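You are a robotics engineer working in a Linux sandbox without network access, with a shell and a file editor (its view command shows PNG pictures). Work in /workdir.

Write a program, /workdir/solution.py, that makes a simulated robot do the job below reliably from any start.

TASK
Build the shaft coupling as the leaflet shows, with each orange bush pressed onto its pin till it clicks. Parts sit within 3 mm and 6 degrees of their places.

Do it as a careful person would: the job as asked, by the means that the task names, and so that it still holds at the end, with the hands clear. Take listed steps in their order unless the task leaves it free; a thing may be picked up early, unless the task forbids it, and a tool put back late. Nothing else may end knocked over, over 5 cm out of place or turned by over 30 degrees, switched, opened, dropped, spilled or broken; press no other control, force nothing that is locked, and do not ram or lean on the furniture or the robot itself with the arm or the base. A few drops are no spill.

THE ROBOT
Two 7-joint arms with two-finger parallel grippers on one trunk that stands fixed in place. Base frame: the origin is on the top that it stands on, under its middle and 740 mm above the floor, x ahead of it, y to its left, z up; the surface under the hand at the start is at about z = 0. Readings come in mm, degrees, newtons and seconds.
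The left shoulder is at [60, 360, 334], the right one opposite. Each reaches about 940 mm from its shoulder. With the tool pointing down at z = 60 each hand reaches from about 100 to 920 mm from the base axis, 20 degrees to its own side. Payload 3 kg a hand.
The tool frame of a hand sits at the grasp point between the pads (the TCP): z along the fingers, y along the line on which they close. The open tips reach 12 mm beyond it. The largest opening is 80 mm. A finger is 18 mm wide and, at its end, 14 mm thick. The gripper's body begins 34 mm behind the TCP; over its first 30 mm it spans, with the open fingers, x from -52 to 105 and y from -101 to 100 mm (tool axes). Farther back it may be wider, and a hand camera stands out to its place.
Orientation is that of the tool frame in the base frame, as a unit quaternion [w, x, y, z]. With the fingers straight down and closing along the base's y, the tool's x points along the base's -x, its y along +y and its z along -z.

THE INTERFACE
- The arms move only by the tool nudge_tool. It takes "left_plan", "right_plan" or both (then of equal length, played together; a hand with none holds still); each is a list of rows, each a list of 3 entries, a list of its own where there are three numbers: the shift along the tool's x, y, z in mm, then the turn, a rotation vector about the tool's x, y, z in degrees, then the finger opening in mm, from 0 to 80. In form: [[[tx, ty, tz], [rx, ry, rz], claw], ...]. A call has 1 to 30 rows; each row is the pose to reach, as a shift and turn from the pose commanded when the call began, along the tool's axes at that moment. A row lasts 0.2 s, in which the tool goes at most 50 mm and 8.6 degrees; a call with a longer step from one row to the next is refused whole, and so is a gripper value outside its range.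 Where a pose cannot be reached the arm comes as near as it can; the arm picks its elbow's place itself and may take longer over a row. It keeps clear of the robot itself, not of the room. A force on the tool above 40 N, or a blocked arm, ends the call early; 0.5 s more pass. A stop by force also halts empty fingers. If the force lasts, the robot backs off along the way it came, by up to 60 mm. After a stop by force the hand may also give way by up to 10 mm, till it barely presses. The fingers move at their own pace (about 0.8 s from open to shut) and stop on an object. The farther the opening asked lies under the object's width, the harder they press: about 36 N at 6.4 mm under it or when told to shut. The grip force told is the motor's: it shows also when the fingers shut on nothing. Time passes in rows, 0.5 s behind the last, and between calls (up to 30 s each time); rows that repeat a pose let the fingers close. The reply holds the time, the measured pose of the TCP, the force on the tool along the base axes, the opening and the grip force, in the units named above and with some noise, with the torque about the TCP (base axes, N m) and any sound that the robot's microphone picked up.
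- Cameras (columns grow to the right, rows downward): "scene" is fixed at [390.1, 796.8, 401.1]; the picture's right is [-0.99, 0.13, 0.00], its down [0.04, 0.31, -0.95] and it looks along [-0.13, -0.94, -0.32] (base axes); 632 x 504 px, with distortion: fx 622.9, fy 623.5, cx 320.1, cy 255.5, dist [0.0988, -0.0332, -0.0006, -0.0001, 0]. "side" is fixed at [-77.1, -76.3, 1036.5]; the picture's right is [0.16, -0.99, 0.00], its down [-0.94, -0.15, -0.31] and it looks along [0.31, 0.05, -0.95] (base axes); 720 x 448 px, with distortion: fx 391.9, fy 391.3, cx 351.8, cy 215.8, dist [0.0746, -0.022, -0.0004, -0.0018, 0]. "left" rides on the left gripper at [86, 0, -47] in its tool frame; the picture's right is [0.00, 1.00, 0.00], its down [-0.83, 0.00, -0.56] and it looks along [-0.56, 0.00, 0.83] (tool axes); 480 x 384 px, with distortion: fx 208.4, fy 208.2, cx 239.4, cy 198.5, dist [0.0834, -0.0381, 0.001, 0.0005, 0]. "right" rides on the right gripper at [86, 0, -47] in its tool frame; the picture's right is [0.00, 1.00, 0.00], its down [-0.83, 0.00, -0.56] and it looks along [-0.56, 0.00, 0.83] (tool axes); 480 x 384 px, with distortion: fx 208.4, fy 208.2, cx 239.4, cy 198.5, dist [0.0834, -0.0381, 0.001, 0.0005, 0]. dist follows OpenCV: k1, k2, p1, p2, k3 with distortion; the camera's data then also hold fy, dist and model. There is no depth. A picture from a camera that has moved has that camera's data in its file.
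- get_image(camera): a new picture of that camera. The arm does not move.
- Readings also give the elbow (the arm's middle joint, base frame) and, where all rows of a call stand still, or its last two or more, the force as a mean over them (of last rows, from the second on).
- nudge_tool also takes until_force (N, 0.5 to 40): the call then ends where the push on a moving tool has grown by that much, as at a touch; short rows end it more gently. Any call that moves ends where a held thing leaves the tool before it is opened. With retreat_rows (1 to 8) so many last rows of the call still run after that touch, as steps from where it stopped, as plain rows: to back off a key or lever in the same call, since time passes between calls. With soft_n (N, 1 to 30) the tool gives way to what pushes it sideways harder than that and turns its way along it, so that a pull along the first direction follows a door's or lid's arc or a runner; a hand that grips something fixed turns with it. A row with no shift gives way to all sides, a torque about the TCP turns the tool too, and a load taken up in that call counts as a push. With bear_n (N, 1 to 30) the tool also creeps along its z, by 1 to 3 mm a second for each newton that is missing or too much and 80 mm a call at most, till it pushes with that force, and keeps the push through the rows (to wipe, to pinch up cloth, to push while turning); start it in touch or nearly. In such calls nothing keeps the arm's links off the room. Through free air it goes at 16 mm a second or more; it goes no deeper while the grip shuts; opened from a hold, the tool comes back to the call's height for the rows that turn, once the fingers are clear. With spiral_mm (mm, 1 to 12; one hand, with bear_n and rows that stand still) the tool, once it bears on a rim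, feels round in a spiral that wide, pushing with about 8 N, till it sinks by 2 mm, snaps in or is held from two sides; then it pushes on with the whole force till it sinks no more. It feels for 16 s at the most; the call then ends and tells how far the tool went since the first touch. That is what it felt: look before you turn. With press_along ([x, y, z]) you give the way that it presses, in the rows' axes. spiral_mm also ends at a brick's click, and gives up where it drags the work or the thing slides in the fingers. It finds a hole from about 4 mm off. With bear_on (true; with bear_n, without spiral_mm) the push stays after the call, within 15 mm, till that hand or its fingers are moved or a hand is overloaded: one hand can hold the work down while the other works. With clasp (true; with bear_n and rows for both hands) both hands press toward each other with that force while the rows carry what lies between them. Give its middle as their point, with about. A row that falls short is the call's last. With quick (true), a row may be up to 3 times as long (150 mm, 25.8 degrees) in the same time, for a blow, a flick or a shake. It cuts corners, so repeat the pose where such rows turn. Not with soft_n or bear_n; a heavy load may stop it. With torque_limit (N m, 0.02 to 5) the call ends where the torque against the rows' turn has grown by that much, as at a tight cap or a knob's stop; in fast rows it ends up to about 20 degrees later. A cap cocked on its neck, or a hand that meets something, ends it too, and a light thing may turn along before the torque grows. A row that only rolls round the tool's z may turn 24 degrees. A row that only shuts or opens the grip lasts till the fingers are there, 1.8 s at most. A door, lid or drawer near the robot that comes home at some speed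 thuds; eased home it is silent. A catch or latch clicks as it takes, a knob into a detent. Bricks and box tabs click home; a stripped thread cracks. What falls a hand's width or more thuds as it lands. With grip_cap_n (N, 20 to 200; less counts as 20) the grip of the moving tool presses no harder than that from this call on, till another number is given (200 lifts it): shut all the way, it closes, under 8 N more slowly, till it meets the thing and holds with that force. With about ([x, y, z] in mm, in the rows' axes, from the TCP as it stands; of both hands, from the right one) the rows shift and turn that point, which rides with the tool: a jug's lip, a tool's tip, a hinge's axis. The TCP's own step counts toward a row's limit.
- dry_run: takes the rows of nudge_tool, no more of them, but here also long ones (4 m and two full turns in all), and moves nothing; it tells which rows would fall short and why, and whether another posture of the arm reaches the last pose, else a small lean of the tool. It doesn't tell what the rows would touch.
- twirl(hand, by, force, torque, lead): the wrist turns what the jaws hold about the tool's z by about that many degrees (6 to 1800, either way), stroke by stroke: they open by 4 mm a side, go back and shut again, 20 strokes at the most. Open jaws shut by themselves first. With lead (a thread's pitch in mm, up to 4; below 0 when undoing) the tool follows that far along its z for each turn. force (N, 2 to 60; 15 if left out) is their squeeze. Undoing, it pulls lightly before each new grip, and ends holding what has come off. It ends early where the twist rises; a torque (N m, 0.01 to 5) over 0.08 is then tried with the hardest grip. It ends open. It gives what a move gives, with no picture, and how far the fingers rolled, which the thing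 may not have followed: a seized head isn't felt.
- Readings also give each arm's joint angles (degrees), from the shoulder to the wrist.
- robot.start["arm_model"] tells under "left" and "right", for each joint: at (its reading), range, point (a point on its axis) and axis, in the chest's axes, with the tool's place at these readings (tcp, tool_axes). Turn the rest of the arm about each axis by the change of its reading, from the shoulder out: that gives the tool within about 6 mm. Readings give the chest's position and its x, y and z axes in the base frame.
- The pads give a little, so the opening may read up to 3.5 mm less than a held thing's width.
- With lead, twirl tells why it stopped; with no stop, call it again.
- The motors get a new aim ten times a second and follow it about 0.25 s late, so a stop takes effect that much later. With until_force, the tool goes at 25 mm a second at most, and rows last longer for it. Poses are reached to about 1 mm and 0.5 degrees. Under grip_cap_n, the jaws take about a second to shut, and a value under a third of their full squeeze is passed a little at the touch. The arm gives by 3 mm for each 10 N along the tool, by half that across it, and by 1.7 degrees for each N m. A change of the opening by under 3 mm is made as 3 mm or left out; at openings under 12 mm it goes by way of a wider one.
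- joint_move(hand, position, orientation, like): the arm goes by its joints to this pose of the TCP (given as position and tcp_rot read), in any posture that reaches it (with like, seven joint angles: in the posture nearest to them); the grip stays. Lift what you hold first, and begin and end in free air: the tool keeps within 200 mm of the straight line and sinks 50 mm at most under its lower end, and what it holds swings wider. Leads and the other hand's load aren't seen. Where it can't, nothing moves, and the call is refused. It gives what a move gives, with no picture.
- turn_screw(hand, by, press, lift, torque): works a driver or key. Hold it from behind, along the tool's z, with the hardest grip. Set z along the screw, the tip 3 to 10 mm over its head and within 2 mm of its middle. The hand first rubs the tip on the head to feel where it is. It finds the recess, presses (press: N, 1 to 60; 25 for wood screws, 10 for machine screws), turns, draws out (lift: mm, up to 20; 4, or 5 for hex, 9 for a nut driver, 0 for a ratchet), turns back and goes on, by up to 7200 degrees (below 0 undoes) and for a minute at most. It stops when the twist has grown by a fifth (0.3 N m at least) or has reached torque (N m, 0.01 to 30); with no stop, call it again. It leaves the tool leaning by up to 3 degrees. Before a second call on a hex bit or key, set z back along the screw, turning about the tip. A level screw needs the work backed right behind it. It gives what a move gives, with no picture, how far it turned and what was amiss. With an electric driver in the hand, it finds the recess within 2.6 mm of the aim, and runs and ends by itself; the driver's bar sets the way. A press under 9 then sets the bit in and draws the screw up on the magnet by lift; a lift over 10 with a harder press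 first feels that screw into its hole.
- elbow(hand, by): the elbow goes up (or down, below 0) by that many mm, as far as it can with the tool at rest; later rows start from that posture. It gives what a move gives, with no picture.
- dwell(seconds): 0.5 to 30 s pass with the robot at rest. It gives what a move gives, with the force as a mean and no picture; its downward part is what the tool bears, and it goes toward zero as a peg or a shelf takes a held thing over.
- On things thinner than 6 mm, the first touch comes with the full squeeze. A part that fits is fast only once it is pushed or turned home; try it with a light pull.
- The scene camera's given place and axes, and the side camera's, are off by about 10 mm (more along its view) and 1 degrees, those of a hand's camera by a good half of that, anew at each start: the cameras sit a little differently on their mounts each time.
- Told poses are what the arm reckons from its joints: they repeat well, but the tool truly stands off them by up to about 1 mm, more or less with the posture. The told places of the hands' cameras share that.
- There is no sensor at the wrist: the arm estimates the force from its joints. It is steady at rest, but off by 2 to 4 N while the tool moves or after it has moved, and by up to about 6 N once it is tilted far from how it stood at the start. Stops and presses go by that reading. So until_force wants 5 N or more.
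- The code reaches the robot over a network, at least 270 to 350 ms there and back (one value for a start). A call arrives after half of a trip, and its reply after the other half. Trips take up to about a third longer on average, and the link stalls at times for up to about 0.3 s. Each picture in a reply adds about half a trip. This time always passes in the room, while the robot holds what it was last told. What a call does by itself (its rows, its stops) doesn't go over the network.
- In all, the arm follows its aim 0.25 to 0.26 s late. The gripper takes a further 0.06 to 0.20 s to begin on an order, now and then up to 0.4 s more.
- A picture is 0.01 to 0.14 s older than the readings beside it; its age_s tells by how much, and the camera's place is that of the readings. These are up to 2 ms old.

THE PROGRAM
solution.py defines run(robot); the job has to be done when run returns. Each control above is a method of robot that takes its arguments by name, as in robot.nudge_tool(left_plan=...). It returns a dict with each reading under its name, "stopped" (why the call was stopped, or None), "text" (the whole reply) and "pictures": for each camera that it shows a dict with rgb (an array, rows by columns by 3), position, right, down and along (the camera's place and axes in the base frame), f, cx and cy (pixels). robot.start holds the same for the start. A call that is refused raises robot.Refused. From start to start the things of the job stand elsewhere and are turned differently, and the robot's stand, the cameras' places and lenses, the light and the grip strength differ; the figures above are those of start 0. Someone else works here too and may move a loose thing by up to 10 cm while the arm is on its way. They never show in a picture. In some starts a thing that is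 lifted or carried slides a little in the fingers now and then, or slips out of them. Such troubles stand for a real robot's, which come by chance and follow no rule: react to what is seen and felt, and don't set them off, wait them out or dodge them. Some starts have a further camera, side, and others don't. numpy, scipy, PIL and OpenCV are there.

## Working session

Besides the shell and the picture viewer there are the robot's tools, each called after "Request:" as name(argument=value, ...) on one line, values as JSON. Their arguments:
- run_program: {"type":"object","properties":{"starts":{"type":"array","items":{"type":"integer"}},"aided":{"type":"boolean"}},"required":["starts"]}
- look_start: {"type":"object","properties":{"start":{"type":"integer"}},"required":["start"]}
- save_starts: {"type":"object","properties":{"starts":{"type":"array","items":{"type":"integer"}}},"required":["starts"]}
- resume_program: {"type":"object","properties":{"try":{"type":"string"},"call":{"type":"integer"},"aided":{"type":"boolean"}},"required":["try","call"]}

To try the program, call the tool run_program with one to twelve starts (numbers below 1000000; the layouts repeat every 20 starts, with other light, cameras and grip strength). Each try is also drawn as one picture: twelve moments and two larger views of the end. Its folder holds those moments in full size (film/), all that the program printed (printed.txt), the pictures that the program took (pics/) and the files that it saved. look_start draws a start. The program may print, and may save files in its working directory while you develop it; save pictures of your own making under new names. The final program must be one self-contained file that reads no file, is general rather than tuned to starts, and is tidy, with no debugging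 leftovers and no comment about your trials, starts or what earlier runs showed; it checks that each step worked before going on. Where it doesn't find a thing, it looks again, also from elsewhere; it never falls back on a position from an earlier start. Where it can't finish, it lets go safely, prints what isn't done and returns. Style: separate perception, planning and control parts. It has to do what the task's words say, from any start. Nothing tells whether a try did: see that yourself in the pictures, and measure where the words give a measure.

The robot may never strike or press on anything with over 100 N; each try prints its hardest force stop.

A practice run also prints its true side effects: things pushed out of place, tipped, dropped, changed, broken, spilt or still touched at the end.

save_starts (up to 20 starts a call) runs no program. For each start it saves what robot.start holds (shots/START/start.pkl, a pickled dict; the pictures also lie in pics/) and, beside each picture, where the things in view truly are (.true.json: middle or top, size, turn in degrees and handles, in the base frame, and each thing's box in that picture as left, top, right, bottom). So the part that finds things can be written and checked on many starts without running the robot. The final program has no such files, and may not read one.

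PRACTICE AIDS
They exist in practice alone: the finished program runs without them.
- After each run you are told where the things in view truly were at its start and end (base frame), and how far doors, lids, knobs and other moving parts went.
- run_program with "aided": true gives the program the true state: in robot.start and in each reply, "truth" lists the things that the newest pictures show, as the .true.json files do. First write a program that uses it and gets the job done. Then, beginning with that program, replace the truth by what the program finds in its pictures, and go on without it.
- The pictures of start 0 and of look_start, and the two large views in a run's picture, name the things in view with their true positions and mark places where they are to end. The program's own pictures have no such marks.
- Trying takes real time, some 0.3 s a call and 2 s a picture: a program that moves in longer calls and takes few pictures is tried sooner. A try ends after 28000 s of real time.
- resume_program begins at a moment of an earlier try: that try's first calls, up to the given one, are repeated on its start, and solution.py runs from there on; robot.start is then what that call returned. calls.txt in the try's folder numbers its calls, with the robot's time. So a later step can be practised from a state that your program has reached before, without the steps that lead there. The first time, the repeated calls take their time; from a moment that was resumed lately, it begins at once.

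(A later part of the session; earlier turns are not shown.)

```bash
cd /workdir && cat src/23_scene.py src/30_kin.py src/32_body.py
```

```text
class Scene:
    """What is known of the bench: its furniture, the loose parts and the coupling so far."""

    SEARCH_ORDER = ("upper half", "ring", "bush", "bar", "pin")

    def __init__(self, robot_solids):
        self.robot_solids = robot_solids
        self.leaflet, self.furniture = None, []
        self.built, self.loose = [], []

    @property
    def flange(self):
        return self.built[0]

    def fitted(self, kind):
        return [part for part in self.built if part.kind == kind]

    def things(self, *without):
        """The solids of all that stands on the bench, but for the given parts."""
        parts = [part for part in self.built + self.loose if part not in without]
        return [self.leaflet] * bool(self.leaflet) + self.furniture + solids_of(parts)

    def solids(self, *without):
        """All that can hide a part or be in the hand's way, but for the given parts."""
        return self.robot_solids + self.things(*without)

    def ceiling(self):
        return max([PARTS_HEIGHT] + [part.heights[1] for part in self.built + self.loose])

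    def room(self):
        """What a travelling arm keeps clear of."""
        return [Convex([(self.ceiling() * UP, UP)]), WALL, self.leaflet or LEAFLET_ZONE]

    def to_do(self):
        """How many parts of each kind are still to be fitted, in the order of the leaflet."""
        return {kind: count - len(self.fitted(kind)) for kind, count in STEPS.items() if len(self.fitted(kind)) < count}

    def near(self, place, radius):
        """The loose parts within a radius of a place, the nearest first."""
        distances = {part: np.hypot(*(part.middle - place)[:2]) for part in self.loose}
        return sorted((part for part in self.loose if distances[part] < radius), key=distances.get)

    def missing(self):
        """The kinds of which fewer parts are known than the coupling takes."""
        return [kind for kind, count in STEPS.items() if sum(p.kind == kind for p in self.built + self.loose) < count]

    def furnish(self, views):
        """Finds the leaflet and the fixed things; tells whether the leaflet was seen."""
        self.leaflet = find_leaflet(views, self.robot_solids + self.flange.solids())
        self.furniture = []
        self.loose = find_parts("upper half", views, self.solids())[:1]
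        self.furniture = find_furniture(views, self.flange, self.solids(self.flange))
        return self.leaflet is not None

    def gone(self, part, views):
        """Whether the views show that a loose part is no longer where it was."""
        others = self.solids(part)
        score, weight = likeness(part, views, others)
        if weight < 0.6 or score > 0.6:
            return False
        found = fit_part(part, views, others)
        return likeness(found, views, others)[0] < 0.5 or np.linalg.norm(found.middle - part.middle) > 5

    def differs(self, view):
        """Whether a part has left, or come to, the bench near the hand."""
        return (any(self.gone(part, [view]) for part in self.near(view.place, 150))
                or any(np.hypot(*(part.middle - view.place)[:2]) < 150
                       for kind in self.to_do() for part in find_parts(kind, [view], self.solids(), 0.75)))

    def update(self, views):
        """Forgets the loose parts that have gone and takes in those that are new."""
        self.loose = [part for part in self.loose if not self.gone(part, views)]
        for kind in self.SEARCH_ORDER:
            if kind in self.to_do():
                self.loose += find_parts(kind, views, self.solids(), 0.55 if kind in self.missing() else 0.75)

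    def refine(self, view):
        """Corrects the places of the loose parts under the hand from a close view."""
        for part in self.near(view.place, 110):
            others = self.solids(part)
            found = fit_part(part, [view], others)
            score, weight = likeness(found, [view], others)
            if score > 0.7 and weight > 0.7:
                part.place, part.rot = found.place, found.rot

    def measure_coupling(self, views):
        """Fits the coupling as built so far to close views, in the reckoning of the arm that took them."""
        level = [part.moved(-self.flange.place[2] * UP) for part in self.built]
        self.built = fit_group(level, views, self.solids(*self.built), (3, 3, 0.5, 1e-6, 1e-6, 0.05))

    def seats(self, kind):
        """The poses in which the next part of a kind would be home."""
        flange, height = self.flange, SEATS[kind][0]
        if kind == "pin":
            centres = flange.holes()
        elif kind == "bush":
            centres = [pin.place for pin in self.fitted("pin")]
        else:
            centres = [(self.fitted("upper half") or [flange])[0].place]
        taken = [part.place for part in self.fitted(kind)]
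        return [standing(kind, [x, y, flange.place[2] + height], yaw_about_z(flange.rot))
                for x, y, _ in centres if all(np.hypot(x - p[0], y - p[1]) > 10 for p in taken)]

    def measure_seat(self, seat, views):
        """A seat as close views show it: on the coupling, and there on the part that guides the next one."""
        self.measure_coupling(views)
        guides = self.fitted({"bush": "pin", "bar": "upper half"}.get(seat.kind))
        if guides:
            guide = min(guides, key=lambda part: np.linalg.norm(part.place - seat.place))
            guide.place = fit_part(guide, views, self.solids(guide), (1, 1, 1e-4, 1e-6, 1e-6, 0.03), (2, 2)).place
        return min(self.seats(seat.kind), key=lambda other: np.linalg.norm(other.place - seat.place))

    def free_places(self, kind, near):
        """Spots of open mat where a part can be put down, the best first."""
        grid = BENCH[120:260:10, 170:450:10].reshape(-1, 1, 3)
        gap = clearance(self.solids(), grid + 6 * UP, horizon=120.0) - SHAPES[kind].radius
        cost = np.linalg.norm(grid[:, 0] - near, axis=1) - 5 * gap + 1e3 * (gap < 35)
        return list(grid[np.argsort(cost)[:60:10], 0])

# =============================================================================
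# Planning
# =============================================================================

class Kinematics:
    """Forward and closed-form inverse kinematics of one arm."""

    ELBOW = np.array([82.5, 0.0, 316.0])
    FOREARM = np.array([-82.5, 0.0, 384.0])
    TOOL = np.array([-88.0, 0.0, 207.0])

    def __init__(self, start, hand):
        model = start["arm_model"][hand]
        self.shoulder = np.array(model["point"][0]) + np.array(start["chest position"]).round()
        mirror = np.sign(model["axis"][0][2])
        self.signs = np.array([mirror, 1, mirror, 1, mirror, 1, mirror])
        self.low, self.high = np.sort(np.radians(model["range"]) * self.signs[:, None], 1).T

    def from_reading(self, degrees):
        return np.radians(degrees) * self.signs

    def to_reading(self, q):
        return [float(a) for a in np.degrees(q * self.signs)]

    def frames(self, q):
        """(rotations, origins) of links 1 to 6 and of the tool, for postures (n, 7)."""
        rot, place, out = np.eye(3), np.tile(self.shoulder, (len(q), 1)), []
        for joint in range(7):
            step = {3: self.ELBOW, 4: self.FOREARM, 6: self.TOOL}.get(joint)
            if step is not None:
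                place = place + rot @ step
            rot = rot @ axis_turn(q[:, joint], 1 if joint % 2 else 2)
            out.append((rot, place))
        return out

    def margin(self, q):
        """How far the joint nearest to its end is from it."""
        return np.minimum(q - self.low, self.high - q).min(-1)

    def solve(self, place, rot, q7):
        """The four postures (n, 4, 7) for each pose and last joint angle; NaN where none."""
        rot6 = rot @ axis_turn(-q7, 2)
        reach = place - rot6 @ self.TOOL - self.shoulder
        upper, fore = np.linalg.norm(self.ELBOW), np.linalg.norm(self.FOREARM)
        kink = np.arctan2(self.ELBOW[0], self.ELBOW[2]) - np.arctan2(self.FOREARM[0], self.FOREARM[2])
        out = np.full((len(q7), 4, 7), np.nan)
        with np.errstate(invalid="ignore", divide="ignore"):
            q4 = kink + np.arccos(((reach ** 2).sum(-1) - upper ** 2 - fore ** 2) / (2 * upper * fore))
            in4 = axis_turn(-q4, 1) @ self.ELBOW + self.FOREARM
            in6 = np.einsum("nji,nj->ni", rot6, reach)
            first = np.arcsin(-in6[:, 1] / in4[:, 0])
            for k, q5 in enumerate((first, wrap(np.pi - first))):
                q6 = np.arctan2(in4[:, 0] * np.cos(q5), in4[:, 2]) - np.arctan2(in6[:, 0], in6[:, 2])
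                q6 = wrap(q6 - np.pi / 2) + np.pi / 2
                rot3 = rot6 @ axis_turn(-q6, 1) @ axis_turn(-q5, 2) @ axis_turn(-q4, 1)
                for m, s in enumerate((1, -1)):
                    q1 = np.arctan2(s * rot3[:, 1, 2], s * rot3[:, 0, 2])
                    q2 = s * np.arccos(np.clip(rot3[:, 2, 2], -1, 1))
                    q3 = np.arctan2(s * rot3[:, 2, 1], -s * rot3[:, 2, 0])
                    out[:, 2 * k + m] = np.stack([q1, q2, q3, q4, q5, q6, q7], -1)
        return out


def sphere_chain(a, b, radius, count):
    return [[*p, radius] for p in np.linspace(a, b, count)]


# Spheres (x, y, z, radius) that wrap each link, in the frames of Kinematics.frames.
LINK_SPHERES = {
    1: sphere_chain([0, -72, 0], [0, 72, 0], 58, 3) + sphere_chain([0, 0, 75], [0, 0, 235], 58, 4),
    2: sphere_chain([82, -52, 316], [82, 52, 316], 57, 3) + [[40, 0, 275, 55]],
    3: sphere_chain([-82, 0, 60], [-82, 0, 170], 57, 3) + [[-40, 0, 30, 55]],
    4: sphere_chain([0, -78, 0], [0, 78, 0], 50, 3) + sphere_chain([0, -75, -65], [0, -55, -165], 35, 3)
    + sphere_chain([0, 75, -65], [0, 55, -165], 35, 3),
    5: sphere_chain([-88, 0, -30], [-88, 0, 20], 50, 2) + [[-45, 0, 0, 50]],
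    6: [[0, 0, -140, 48]] + [[x, y, -122, 30] for x in (-42, 42) for y in (-42, 42)]
    + sphere_chain([0, -78, -84], [0, 78, -84], 33, 5) + sphere_chain([0, -84, -54], [0, 84, -54], 26, 6)
    + [[90, 0, -55, 22], [55, 0, -70, 12], [-40, 0, -70, 24]]
    + [[0, y, z, 15] for y in (-48, 0, 48) for z in (-22, 0)],
}


class ArmShape:
    """One arm as a set of spheres."""

    def __init__(self, kinematics):
        self.kinematics = kinematics
        self.local = {link: np.array(s, float) for link, s in LINK_SPHERES.items()}
        self.radii = np.concatenate([s[:, 3] for s in self.local.values()])
        self.links = np.concatenate([[link] * len(s) for link, s in self.local.items()])

    def centres(self, frames):
        return np.concatenate([frames[link][1][:, None] + s[:, :3] @ frames[link][0].transpose(0, 2, 1)
                               for link, s in self.local.items()], 1)


def sphere_gap(a, radii_a, b, radii_b):
    """Least gap between two sets of spheres, for each posture."""
    squares = (a ** 2).sum(-1)[:, :, None] + (b ** 2).sum(-1)[:, None] - 2 * a @ b.transpose(0, 2, 1)
    return (np.sqrt(np.maximum(squares, 0)) - radii_a[:, None] - radii_b).min((1, 2))
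```

```bash
cd /workdir && cat src/33_motion.py src/34_grasp.py
```

```text
class MotionPlanner:
    """Chooses postures and joint paths that keep clear of the robot and the room."""

    JOINT_MARGIN = np.radians(4)
    ROBOT_GAP, ROOM_GAP = 12.0, 14.0
    JOINT_WEIGHTS = np.array([1.0, 1.0, 0.8, 0.8, 0.6, 0.6, 0.25])
    # The left arm at rest: off to its side, with the shoulder's bulges turned away from the work.
    PARKED = np.radians([-30, -76, 57, 146, 55, 95, -47])

    def __init__(self, start):
        self.arms = {hand: Kinematics(start, hand) for hand in HANDS}
        self.shapes = {hand: ArmShape(self.arms[hand]) for hand in HANDS}
        self.bases = {hand: arm_base(self.arms[hand].shoulder) for hand in HANDS}
        self.fixed = MAST + self.bases["left"] + self.bases["right"]
        self.parked = {hand: self.PARKED * np.resize([SIDE[hand], 1], 7) for hand in HANDS}
        self.posture = {}
        self.random = np.random.default_rng(1)

    def tool(self, hand, q):
        rot, place = self.arms[hand].frames(q[None])[-1]
        return place[0], rot[0]

    def gaps(self, hand, q, room, load, partner, with_hand=True):
        """Gap to the robot and to the room for postures (n, 7); load: held spheres; partner: the other arm's posture."""
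        shape, other = self.shapes[hand], OTHER[hand]
        frames = self.arms[hand].frames(q)
        centres, radii, links = shape.centres(frames), shape.radii, shape.links
        if load is not None:
            held = frames[6][1][:, None] + load[:, :3] @ frames[6][0].transpose(0, 2, 1)
            centres = np.concatenate([centres, held], 1)
            radii, links = np.r_[radii, load[:, 3]], np.r_[links, [6] * len(load)]
        outer, upper = links >= 4, links == 1
        far = (links >= 3) & (with_hand | (links < 6))
        robot = np.minimum(clearance(MAST, centres[:, far | (links < 3)], radii[far | (links < 3)]),
                           clearance(self.bases["left"] + self.bases["right"], centres[:, far], radii[far]))
        robot = np.minimum(robot, sphere_gap(centres[:, outer], radii[outer], centres[:, upper], radii[upper]))
        theirs = self.shapes[other].centres(self.arms[other].frames(partner[None]))
        robot = np.minimum(robot, sphere_gap(centres, radii, theirs, self.shapes[other].radii) - 10)
        moving = (links >= 2) & (with_hand | (links < 6))
        return robot, clearance(room, centres[:, moving], radii[moving])

    def postures(self, hand, places, rots):
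        """All postures, sampled over the last joint, that hold the tool in the poses, each with its pose's index."""
        arm = self.arms[hand]
        q7 = np.arange(arm.low[6], arm.high[6], np.radians(1.5))
        index = np.arange(len(places)).repeat(len(q7))
        q = arm.solve(places[index], rots[index], np.tile(q7, len(places))).reshape(-1, 7)
        inside = arm.margin(q) > self.JOINT_MARGIN
        return q[inside], index.repeat(4)[inside]

    def follow(self, hand, q, place, rot):
        """For each posture, the nearest one that holds the tool in its nearby pose (NaN if none)."""
        arm = self.arms[hand]
        shifts = np.radians([0, -3, 3, -8, 8, -16, 16])
        q7 = (q[:, 6:] + shifts).ravel()
        options = arm.solve(place.repeat(len(shifts), 0), rot.repeat(len(shifts), 0), q7).reshape(len(q), -1, 7)
        change = np.abs(options - q[:, None]).max(-1)
        change[~(arm.margin(options) > self.JOINT_MARGIN)] = np.inf
        best = change.argmin(1)
        out = options[np.arange(len(q)), best]
        out[change.min(1) > np.radians(35)] = np.nan
        return out

    def strain(self, hand, q):
        """How awkward postures are: near joint ends, twisted, or stretched out."""
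        near_end = np.maximum(np.radians(20) - self.arms[hand].margin(q), 0)
        stretched = np.maximum(np.radians(50) - q[:, 3], 0)
        return 5 * near_end + 0.5 * np.abs(q[:, 2]) + 0.7 * np.abs(q[:, 4]) + 3 * stretched

    def travel(self, a, b):
        return np.linalg.norm((a - b) * self.JOINT_WEIGHTS, axis=-1)

    def is_free(self, hand, a, b, room, load, max_tilt):
        """Whether the straight joint move from a to b is clear and stays near its chord."""
        share = np.linspace(0, 1, int(np.abs(a - b).max() / np.radians(2.5)) + 4)[:, None]
        q = a + share * (b - a)
        rot, place = self.arms[hand].frames(q)[-1]
        tilt = np.arccos(np.clip(-rot[:, 2, 2], -1, 1))
        if (np.linalg.norm(place - place[0] - share * (place[-1] - place[0]), axis=1).max() > 130
                or place[:, 2].min() < min(place[0, 2], place[-1, 2]) - 30
                or tilt.max() > max(tilt[0], tilt[-1]) + max_tilt):
            return False
        robot, free = self.gaps(hand, q, room, load, self.posture[OTHER[hand]])
        return (robot.min() >= min(self.ROBOT_GAP, robot[0] - 1, robot[-1] - 1)
                and free.min() >= min(self.ROOM_GAP, free[0] - 1, free[-1] - 1))

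    def waypoints(self, hand, a, b, room, load):
        """Clear postures with the tool high up and near upright, spread between a and b."""
        arm, count = self.arms[hand], 1500
        q = a + self.random.uniform(-0.1, 1.1, (count, 1)) * (b - a) + self.random.normal(0, 0.3, (count, 7))
        rot, place = arm.frames(q)[-1]
        place[:, 2] = self.random.uniform(190, 380, count)
        upright = tool_pose(np.arctan2(-rot[:, 0, 1], rot[:, 1, 1]))
        options = arm.solve(place, upright, q[:, 6])
        change = np.nan_to_num(self.travel(options, q[:, None]), nan=np.inf)
        q = options[np.arange(count), change.argmin(1)]
        q = q[arm.margin(q) > self.JOINT_MARGIN][:250]
        if len(q) == 0:
            return q
        robot, free = self.gaps(hand, q, room, load, self.posture[OTHER[hand]])
        return q[(robot > self.ROBOT_GAP + 8) & (free > self.ROOM_GAP + 8)]

    def path(self, hand, goal, room, load=None, max_tilt=np.radians(25)):
        """Postures to pass through on the way to the goal, or None: a lazy roadmap search."""
        start = self.posture[hand]
        if self.is_free(hand, start, goal, room, load, max_tilt):
            return [goal]
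        nodes = np.vstack([start, goal, self.waypoints(hand, start, goal, room, load)])
        length = self.travel(nodes[:, None], nodes[None])
        cost = length + 0.3 * length ** 2 + 0.5
        cost[0, 1] = cost[1, 0] = np.inf
        checked = set()
        for _ in range(300):
            _, before = dijkstra(cost, indices=0, return_predecessors=True)
            if before[1] < 0:
                return None
            route = [1]
            while route[0] != 0:
                route.insert(0, before[route[0]])
            for i, j in zip(route, route[1:]):
                if (i, j) not in checked:
                    if not self.is_free(hand, nodes[i], nodes[j], room, load, max_tilt):
                        cost[i, j] = cost[j, i] = np.inf
                        break
                    checked.add((i, j))
            else:
                return list(nodes[route[1:]])
        return None



def finger_points(opening):
    """Points on the surface of both fingers, in the tool frame."""
    points = [[x, y, 12] for x in np.linspace(-9, 9, 5) for y in np.linspace(0, 14, 4)]
    for z, thick, half in ((6, 14.6, 9.2), (0, 15.3, 9.4), (-7, 16, 9.5), (-15, 21, 10), (-24, 26, 11), (-33, 31, 11.5)):
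        points += [[x, y, z] for x in (-half, half) for y in np.linspace(0, thick, 4)]
        points += [[x, y, z] for x in (-half / 2, 0, half / 2) for y in (0, thick)]
    points = np.array(points) + [0, opening / 2, 0]
    return np.vstack([points, points * [1, -1, 1]])


# Spheres that follow the gripper's body closely: palm, camera with its rod, rear box and wrist.
BODY_SPHERES = np.array(
    [[x, y, -45, 12] for x in (-11, 0, 11) for y in np.linspace(-90, 90, 15)]
    + sphere_chain([0, -70, -72], [0, 70, -72], 32, 7) + sphere_chain([90, -8, -52], [90, 8, -52], 18, 2)
    + sphere_chain([35, 0, -76], [70, 0, -62], 8, 4)
    + [[-40, y, z, 14] for y in (-33, -11, 11, 33) for z in (-48, -66)]
    + [[0, 0, -140, 48]] + [[x, y, -122, 30] for x in (-38, 38) for y in (-38, 38)], float)

CAMERA_PLACE, CAMERA_ALONG = np.array([86.0, 0.0, -47.0]), unit([-0.56, 0.0, 0.83])

# How far above a part's foot the fingers end when they hold it.
FINGER_FLOOR = {"ring": 2.5, "pin": 25.0, "bush": 4.5, "upper half": 26.0, "bar": 77.5}
LYING_BAR_FLOOR = 50.0


@dataclass
class Reach:
    """A tool pose for the sake of a part, reached in a straight line from a hover pose above it."""

    part: Part
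    place: np.ndarray
    rot: np.ndarray
    opening: float
    cost: float
    slanted: bool = False
    top: float = 0.0
    hand: str = ""
    posture: np.ndarray = field(default=None, repr=False)

    @property
    def way_up(self):
        """The way back, per mm of height: straight up or, if slanted, along the fingers."""
        return self.rot[:, 2] / self.rot[2, 2] if self.slanted else UP

    @property
    def hover(self):
        return self.place + (self.top - self.place[2]) * self.way_up

    @property
    def held(self):
        return self.part.in_frame_of(self.place, self.rot)

    def onto(self, part):
        """The same reach for the part as it has been measured since."""
        turn = axis_turn(yaw_about_z(part.rot @ self.part.rot.T), 2)
        return replace(self, part=part, place=part.middle + turn @ (self.place - self.part.middle), rot=turn @ self.rot)


def grip_floor(part):
    return LYING_BAR_FLOOR if part.kind == "bar" and not part.upright else FINGER_FLOOR[part.kind]


def grip_width(part):
    return next(2 * radius for radius, _, top in part.shape.sections if top > grip_floor(part))


def grip_place(part, rot):
    """Where the TCP stands to hold a part with the tool so turned."""
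    corners = np.array([[x, 0, z] for x in (-9, 9) for z in (12, -7)]) @ rot.T
    place = part.along(grip_floor(part) - (corners @ part.axis).min())
    return place + UP * max(0.0, part.heights[0] + 2.5 - place[2] - corners[:, 2].min())


def between_pads(held):
    """A part in the tool frame as the shutting fingers leave it: in the middle, its axis along the pads."""
    axis = unit(held.axis * [1, 0, 1])
    turned = held.moved(turn=rotvec_matrix(np.cross(held.axis, axis)), pivot=held.along(-held.place @ held.axis))
    return turned.moved(-turned.place * [0, 1, 0])


def load_spheres(held):
    """Spheres that wrap a held part, in the tool frame."""
    spheres = []
    for radius, low, high in held.shape.sections:
        if radius < 16:
            spheres += sphere_chain(held.along(low + radius / 2), held.along(high), radius + 1, int((high - low) / radius) + 2)
        else:
            size = max((high - low) / 2, 7)
            ring = (radius - size + 2) * heading(np.arange(12) * np.pi / 6) + (low + high) / 2 * UP
            spheres += [[*point, size + 1] for point in held.to_base(ring)]
    return np.array(spheres)


def pick_options(part):
    """The ways to take a part. One that lies is taken so that a tilt of the hand stands it up."""
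    if part.upright:
        turns = [(part.moved(), frame_along(part.axis) @ tool_pose(yaw, np.radians(pitch)), abs(pitch) / 15, slanted)
                 for yaw in np.radians(np.arange(0, 360, 15)) for pitch in (0, -10, 10, -20, 20, -30, -38)
                 for slanted in (False, True)[:1 + (abs(pitch) > 10)]]
    else:
        ends = [part.moved()] + [part.moved(turn=rotvec_matrix(np.pi * UP))] * (part.kind == "bush")
        turns = [(end, tool_pose(np.arctan2(-end.axis[1], -end.axis[0]), np.radians(pitch)), (24 - pitch) / 15, False)
                 for end in ends for pitch in (24, 18, 10, 0, -10)]
        turns += [(end, rot @ axis_turn(np.pi, 2), cost + 6, False) for end, rot, cost, _ in turns]
    return [Reach(end, grip_place(end, rot), rot, grip_width(end) + spare, cost + 0.2 * slanted + (14 - spare) / 40, slanted)
            for end, rot, cost, slanted in turns for spare in (14, 7)]


def upright_pitch(held):
    """The tool's pitch at which the held part stands upright."""
    return np.arctan2(-held.axis[0], -held.axis[2])


def seat_reach(held, seat, yaw, opening):
    """The reach, at about a yaw, that puts the held part into a seat with any holes in line."""
    rot = tool_pose(yaw, upright_pitch(held))
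    if held.shape.holes:
        rot = axis_turn(wrap(yaw_about_z(seat.rot) - yaw_about_z(rot @ held.rot), HOLE_PITCH), 2) @ rot
    return Reach(seat, seat.place - rot @ held.place, rot, opening, 0.0)


def seat_options(held, seats, opening):
    """The ways to bring a held part into one of the seats."""
    turns = np.radians(np.arange(0, 360, 60 if held.shape.holes else 15))
    return [seat_reach(held, seat, yaw_about_z(seat.rot) + turn, opening) for seat in seats for turn in turns]


def rest_options(held, spots, opening):
    """The ways to put a held part on the mat: upright, else so near it that it settles, else lying."""
    upright = upright_pitch(held)
    leans = [(0.0, 0.0)]
    if abs(upright) > np.radians(40):
        leans += [(np.radians(28), 0.5)] * (held.kind == "bush") + [(np.pi / 2 - held.shape.rise, 8.0)]
    options = []
    for index, spot in enumerate(spots):
        for lean, cost in leans:
            for yaw in np.radians(np.arange(0, 360, 30)):
                rot = tool_pose(yaw, upright - np.sign(upright) * lean)
                part = held.seen_from(np.zeros(3), rot)
                place = spot - part.middle * [1, 1, 0] - part.heights[0] * UP
                options.append(Reach(part.moved(place), place, rot, opening, cost + 0.2 * index))
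    return options


def press_options(bush):
    """The ways to set both fingertips on a seated bush, beside its pin."""
    return [Reach(bush, bush.along(bush.shape.height + 12), tool_pose(yaw), 10.5, 0.0)
            for yaw in np.radians(np.arange(0, 360, 15))]


def view_options(point, bearing, solids):
    """Poses from which the hand's camera looks down on a point from a little to one side."""
    options = []
    for lean, height in ((80, 270), (150, 260), (10, 300), (240, 290)):
        eye = point * [1, 1, 0] + lean * heading(bearing) + height * UP
        blocked = shadowed(solids, eye, point[None] * [1, 1, 0] + 10 * UP, 10)[0]
        for yaw in np.radians(np.arange(0, 360, 30)):
            rot = tool_pose(yaw, np.radians(-25))
            place = eye - rot @ CAMERA_PLACE
            hidden = shadowed(finger_solids(place, rot, 20), eye, point[None] * [1, 1, 0], 12)[0]
            aside = unit(point - eye) @ rot @ CAMERA_ALONG < np.cos(np.radians(35))
            options.append(Reach(None, place, rot, 20.0, abs(lean - 80) / 100 + 3 * blocked + 4 * (hidden or aside), top=place[2]))
    return options


class GraspPlanner:
    """Picks the best of a list of reaches: clear for the hand, and easy for the arm."""

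    LEAST_GAP, AMPLE_GAP, BATCH = 1.5, 8.0, 48

    def __init__(self, motion, scene):
        self.motion, self.scene = motion, scene

    def crowding(self, solids, points, radii):
        """Least gap of each set of points, and by how much all solids together come too near."""
        gaps = np.array([clearance([solid], points, radii, self.AMPLE_GAP) for solid in solids])
        return gaps.min(0), (1 - gaps / self.AMPLE_GAP).sum(0)

    def roomy(self, options, load=None, without=(), least=LEAST_GAP):
        """The options in which the hand fits between the things, with their costs and hover heights."""
        solids = self.scene.solids(*without)
        places, rots = np.array([o.place for o in options]), np.array([o.rot for o in options])
        rises = np.array([0, 12, 28, 50, 75])[:, None, None] * np.array([o.way_up for o in options])[:, None, None]

        def swept(local):
            return (places[:, None, None] + (local @ rots.transpose(0, 2, 1))[:, None] + rises).reshape(len(options), -1, 3)

        shapes = {opening: finger_points(opening) for opening in {o.opening for o in options}}
        finger_gap, finger_cost = self.crowding(solids, swept(np.array([shapes[o.opening] for o in options])), 0.0)
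        body_gap, body_cost = self.crowding(solids + [TABLE], swept(BODY_SPHERES[:, :3]), np.tile(BODY_SPHERES[:, 3] + 2, 5))
        kept = {}
        for index in np.flatnonzero(np.minimum(finger_gap, body_gap) > least):
            option = options[index]
            carried = load_spheres(option.held) if load is None else load
            lifted = option.place + carried[:, :3] @ option.rot.T + rises[index, 1:]
            if option.slanted and clearance(solids, lifted, carried[:, 3]).min() < least:
                continue
            spheres = np.vstack([LINK_SPHERES[6], carried])
            hang = (spheres[:, 3] - spheres[:, :3] @ option.rot[2]).max()
            blind = shadowed(solids, option.place + option.rot @ CAMERA_PLACE, option.part.middle[None])[0]
            option = replace(option, cost=option.cost + 1.5 * (finger_cost[index] + body_cost[index]) + 0.6 * blind,
                             top=max(self.scene.ceiling() + self.motion.ROOM_GAP + hang + 4, option.place[2] + 40))
            pose = (option.place.tobytes(), option.rot.tobytes(), option.slanted)
            kept[pose] = min(option, kept.get(pose, option), key=lambda o: o.cost)
        return list(kept.values())

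    def reachable(self, hand, options, load):
        """The options that an arm can reach, each with its best posture at the top and that posture's cost added."""
        motion, partner = self.motion, self.motion.parked[OTHER[hand]]
        hovers, places, rots = (np.array([getattr(o, name) for o in options]) for name in ("hover", "place", "rot"))
        q, index = motion.postures(hand, hovers, rots)
        cost = motion.strain(hand, q) + 0.2 * motion.travel(q, motion.posture[hand])
        order = np.argsort(cost)
        distinct = order[np.unique(np.c_[index, np.round(q / 0.45)][order], axis=0, return_index=True)[1]]
        q, index, cost = q[distinct], index[distinct], cost[distinct]
        if len(q) == 0:
            return []
        robot, free = motion.gaps(hand, q, self.scene.room(), load, partner)
        good = (robot > motion.ROBOT_GAP) & (free > motion.ROOM_GAP)
        lower, things = q, [TABLE, WALL] + self.scene.things()
        for share in (0.33, 0.67, 1.0):
            q, index, cost, robot, lower = (values[good] for values in (q, index, cost, robot, lower))
            if len(q) == 0:
                return []
            lower = motion.follow(hand, lower, (hovers + share * (places - hovers))[index], rots[index])
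            good = np.isfinite(lower[:, 0])
            lower[~good] = q[~good]
            near, free = motion.gaps(hand, lower, things, None, partner, with_hand=False)
            good &= (near > motion.ROBOT_GAP - 4) & (free > motion.ROOM_GAP)
            robot = np.minimum(robot, near)
        cost = cost + np.maximum(45 - robot, 0) / 25 + np.maximum(motion.strain(hand, lower) - motion.strain(hand, q), 0)
        best = {index[k]: k for k in np.flatnonzero(good)[np.argsort(-cost[good])]}
        return [replace(options[i], hand=hand, posture=q[k], cost=options[i].cost + cost[k]) for i, k in best.items()]

    def ranked(self, options, hands, load=None, **room):
        """Yields the options that work for one of the hands, the best first. Plainer ones are examined first."""
        options, found = sorted(options, key=lambda option: option.cost), []
        for start in range(0, len(options), self.BATCH):
            batch, later = options[start:start + self.BATCH], options[start + self.BATCH:]
            batch = batch if batch[0].part is None else self.roomy(batch, load, **room)
            found += [reach for hand in hands if batch for reach in self.reachable(hand, batch, load)]
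            found.sort(key=lambda reach: reach.cost)
            while found and (not later or found[0].cost < later[0].cost + 0.4):
                yield found.pop(0)
```

```bash
cd /workdir && cat src/40_arm.py src/41_survey.py
```

```text
# =============================================================================
# Control
# =============================================================================


class Setback(Exception):
    """A step did not work. The job looks again and goes on from what it then finds."""


class Slip(Setback):
    """The part has left the hand."""


class Arm:
    """One arm with its gripper and camera: its readings, the pose it was last told and what it holds."""

    MAX_ROWS, MAX_TURN = 30, np.radians(8)

    def __init__(self, robot, hand, motion):
        self.robot, self.hand, self.motion = robot, hand, motion
        self.held, self.clicked = None, False
        self.read(robot.start)
        self.aim, self.aim_rot, self.opening = self.place, self.rot, self.width
        self.mount = Mount(robot.start["pictures"][hand], self.place, self.rot)

    @property
    def load(self):
        return None if self.held is None else load_spheres(self.held)

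    @property
    def carried(self):
        """The held part in the base frame."""
        return self.held.seen_from(self.place, self.rot)

    def read(self, reply):
        w, x, y, z = reply[self.hand + "_tcp_rot"]
        self.rot = Rotation.from_quat([x, y, z, w]).as_matrix()
        self.place = np.array(reply[self.hand + "_position"], float)
        self.width = reply[self.hand + "_width"]
        self.motion.posture[self.hand] = self.motion.arms[self.hand].from_reading(reply[self.hand + "_joint angles"])
        heard = [line for line in reply.get("text", "").splitlines() if line.startswith("heard")]
        self.clicked |= any("snap" in line or "click" in line for line in heard)

    def follow_up(self, reply, place, rot):
        """Takes in the reply to a move to a pose; tells whether the move ran to its end."""
        self.read(reply)
        stop = reply["stopped"] or ""
        ended = not stop and "out of reach" not in reply["text"]
        if ended:
            self.aim, self.aim_rot = place, rot
        elif "row's line" in stop:
            way = unit(place - self.aim)
            self.aim = self.aim + way * ((self.place - self.aim) @ way)
        else:
            self.aim, self.aim_rot = self.place, self.rot
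        if self.held is not None and ("left the tool" in stop or self.width < self.held_width - 3):
            kind, self.held = self.held.kind, None
            raise Slip(f"a {kind} slipped out of the hand")
        return ended

    def rows(self, place, rot, opening, count):
        shift = (place - self.aim) @ self.aim_rot
        turn = np.degrees(matrix_rotvec(self.aim_rot.T @ rot))
        return [[(share * shift).tolist(), (share * turn).tolist(), float(opening)] for share in np.arange(1, count + 1) / count]

    def move(self, place=None, rot=None, step=25.0, rest=1, **options):
        """Moves in a straight line, by a step (mm) a row; tells whether it went all the way."""
        place, rot = self.aim if place is None else place, self.aim_rot if rot is None else rot
        turn = matrix_rotvec(self.aim_rot.T @ rot)
        count = int(max(np.linalg.norm(place - self.aim) / step, np.linalg.norm(turn) / self.MAX_TURN)) + 1
        if count + rest > self.MAX_ROWS:
            return (self.move((self.aim + place) / 2, self.aim_rot @ rotvec_matrix(turn / 2), step, 0, **options)
                    and self.move(place, rot, step, rest, **options))
        rows = self.rows(place, rot, self.opening, count)
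        return self.follow_up(self.robot.nudge_tool(**{self.hand + "_plan": rows + rows[-1:] * rest}, **options), place, rot)

    def glide(self, place, rot=None, **options):
        """Moves through free air, where any touch or stop is a setback."""
        if not self.move(place, rot, **options):
            raise Setback("the hand did not get where it was sent")
        if np.linalg.norm(self.place - self.aim) > 2.5:
            self.aim, self.aim_rot = self.place, self.rot

    def lower(self, height, force, step=1.5):
        """Goes straight down to a height or till it pushes with a force; tells whether it went all the way."""
        return self.move(np.array([*self.aim[:2], height]), step=step, until_force=force)

    def feel_for_hole(self, radius, force):
        """Bears down lightly and circles till the held part sinks in."""
        rows = self.rows(self.aim, self.aim_rot, self.opening, 3)
        reply = self.robot.nudge_tool(**{self.hand + "_plan": rows}, bear_n=force, spiral_mm=radius,
                                      press_along=(-self.aim_rot[2]).tolist())
        self.follow_up(reply, self.aim, self.aim_rot)
        self.aim = self.place

    def set_fingers(self, opening):
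        if opening != self.opening:
            self.opening = opening
            self.move(rest=3)

    def grip(self, held):
        """Shuts the fingers on a part; tells whether they hold something of its width."""
        self.set_fingers(0.0)
        if not -3.5 < self.width - grip_width(held.seen_from(self.place, self.rot)) < 2:
            return False
        self.held, self.held_width = held, self.width
        return True

    def release(self, opening):
        """Takes the push off the held part and lets go of it."""
        if np.linalg.norm(self.place - self.aim) > 1:
            self.move(self.place, step=2.0)
        self.held = None
        self.set_fingers(opening)

    def can_reach(self, place):
        rows = self.rows(place, self.aim_rot, self.opening, 4)
        return "fall short" not in self.robot.dry_run(**{self.hand + "_plan": rows})["text"]

    def swing(self, posture):
        """Goes to a posture by the joints; tells whether it got there."""
        place, rot = self.motion.tool(self.hand, posture)
        x, y, z, w = Rotation.from_matrix(rot).as_quat().tolist()
        try:
            reply = self.robot.joint_move(hand=self.hand, position=place.tolist(), orientation=[w, x, y, z],
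                                          like=self.motion.arms[self.hand].to_reading(posture))
        except self.robot.Refused:
            return False
        return self.follow_up(reply, place, rot)

    def look(self):
        picture = self.robot.get_image(camera=self.hand)["pictures"][self.hand]
        return View(picture, self.mount, self.place, self.width)


class Rig:
    """Both arms at the bench. One works while the other is parked."""

    def __init__(self, robot):
        self.motion = MotionPlanner(robot.start)
        self.scene = Scene(self.motion.fixed)
        self.planner = GraspPlanner(self.motion, self.scene)
        self.arms = {hand: Arm(robot, hand, self.motion) for hand in HANDS}
        self.arm, self.reach = self.arms["left"], None

    def travel(self, arm, posture):
        """Takes an arm to a posture by a clear path; tells whether it got there."""
        if np.abs(self.motion.posture[arm.hand] - posture).max() < np.radians(0.5):
            return True
        for _ in range(3):
            path = self.motion.path(arm.hand, posture, self.scene.room(), arm.load)
            if path is not None and all(arm.swing(q) for q in path):
                return True
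        return False

    def park(self, arm):
        near = np.abs(self.motion.posture[arm.hand] - self.motion.parked[arm.hand]).max() < np.radians(8)
        return near or self.travel(arm, self.motion.parked[arm.hand])

    def choices(self, options, hands=HANDS, **room):
        """The options that work, the best first. A hand with a load is the only one that may go."""
        return self.planner.ranked(options, hands if self.arm.held is None else [self.arm.hand], self.arm.load, **room)

    def go_over(self, choices):
        """Brings a hand to the hover pose of the first choice that it gets to and returns that, or None."""
        for reach in islice(choices, 10):
            if not self.park(self.arms[OTHER[reach.hand]]):
                continue
            self.arm, self.reach = self.arms[reach.hand], None
            if self.travel(self.arm, reach.posture) and (reach.part is None or self.arm.can_reach(reach.place)):
                self.reach = reach
                return reach
        return None

    def rise(self):
        """Takes the working hand back up the way it came down."""
        arm, reach = self.arm, self.reach
        if reach is not None and arm.aim[2] < reach.top - 2:
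            arm.move(arm.aim + (reach.top - arm.aim[2]) * reach.way_up, step=15.0)
            arm.aim = arm.place if np.linalg.norm(arm.place - arm.aim) > 2.5 else arm.aim


class Surveyor:
    """Takes the hands' cameras round the bench and keeps the scene up to date."""

    # Places (x, y, z) and yaws (deg) from which the left hand surveys its side; the right one mirrors them.
    ROUND = ((420, 420, 230, 0), (500, 340, 260, 70), (280, 400, 230, 0), (170, 160, 230, -60),
             (260, 40, 230, -30), (420, 170, 230, 0))
    SEARCH_POINTS = [np.array([x, y, 0.0]) for x in (110, 300, 480, 600) for y in (-500, -300, -120, 120, 300, 500)]

    def __init__(self, rig):
        self.rig, self.scene = rig, rig.scene

    def view_from(self, options, hands=HANDS):
        """A list with the view from the best of the options; empty if none can be reached."""
        if self.rig.go_over(self.rig.choices(options, hands)) is None:
            return []
        self.rig.arm.set_fingers(20.0)
        return [self.rig.arm.look()]

    def survey(self):
        """Finds the lower half, calibrates both cameras on it, and then finds all else."""
        for arm in self.rig.arms.values():
            arm.opening = 20.0
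            arm.move(np.array([min(arm.place[0], 520), arm.place[1], max(arm.place[2], 345)]), rest=3)
        first = min(HANDS, key=lambda hand: abs(self.rig.arms[hand].place[1]))
        views = {hand: [view for pose in self.ROUND for view in self.view_from(self.poses_about(hand, *pose), [hand])]
                 for hand in (first, OTHER[first])}
        matches = {hand: [(view, *match_half("lower half", view, self.scene.solids())) for view in views[hand]] for hand in HANDS}
        _, score, flange = max(matches["left"] + matches["right"], key=lambda match: match[1], default=(None, 0, None))
        if score < 0.8:
            raise Setback("the lower half was not found")
        self.scene.built = [standing(flange.kind, [*flange.place[:2], 0], yaw_about_z(flange.rot))]
        for hand in (OTHER[first], first):
            self.calibrate(hand, matches[hand])
        views = views["left"] + views["right"]
        self.scene.furnish(views)
        self.scene.update(views)

    @staticmethod
    def poses_about(hand, x, y, z, yaw):
        side = SIDE[hand]
        return [Reach(None, np.array([x, side * y, z + lift]), tool_pose(np.radians(side * yaw + turn), np.radians(-30)),
                      20.0, abs(turn) / 10 + lift / 20, top=z + lift) for turn in (0, -20, 20) for lift in (0.0, 40.0)]

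    def calibrate(self, hand, matches):
        """Turns the hand above the lower half, which shows where its camera sits."""
        flange, arm = self.scene.flange, self.rig.arms[hand]
        over = flange.place + 190 * UP
        views = self.view_from([Reach(None, over, tool_pose(yaw), 20.0, 0.0, top=over[2]) for yaw in np.radians(np.arange(-90, 91, 30))], [hand])
        if not views:
            raise Setback("the lower half is out of reach")
        yaw, wrist = yaw_of(arm.rot), self.rig.motion.posture[hand][6]
        for turn in np.radians([-100, 0, 100]):
            arm.glide(flange.place + 125 * UP, tool_pose(yaw + wrist - turn - SIDE[hand] * np.radians(18)), rest=2)
            views.append(arm.look())
        arm.glide(over)
        close = [(view, *match_half("lower half", view, self.scene.robot_solids)) for view in views[::-1]]
        sightings = [(view, own, 0.05 if view in views[1:] else 0.5) for view, score, own in close + matches
                     if score > 0.8 and np.linalg.norm(own.place - flange.place) < 25]
        if sum(slack < 0.1 for _, _, slack in sightings) < 2:
            raise Setback("the lower half does not show clearly from close by")
        self.scene.built = [calibrate(arm.mount, sightings)]

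    def look_around(self, point, sides=3):
        """Looks at a place on the bench from several sides and takes in what has changed there."""
        start = np.arctan2(-point[1], 300 - point[0]) + self.rig.motion.random.uniform(-0.5, 0.5)
        bearings = start + 2 * np.pi * np.arange(sides) / sides
        self.scene.update([view for bearing in bearings for view in self.view_from(view_options(point, bearing, self.scene.solids()))])

    def search(self, kind, near):
        """Looks for a missing part, ever farther from a place; tells whether it was found."""
        for point in [near] + sorted(self.SEARCH_POINTS, key=lambda point: np.linalg.norm(point - near)):
            if kind not in self.scene.missing():
                break
            if clearance([self.scene.leaflet or LEAFLET_ZONE], point[None] * [1, 1, 0]) > -20:
                self.look_around(point, 3 if point is near else 2)
        return kind not in self.scene.missing()
```

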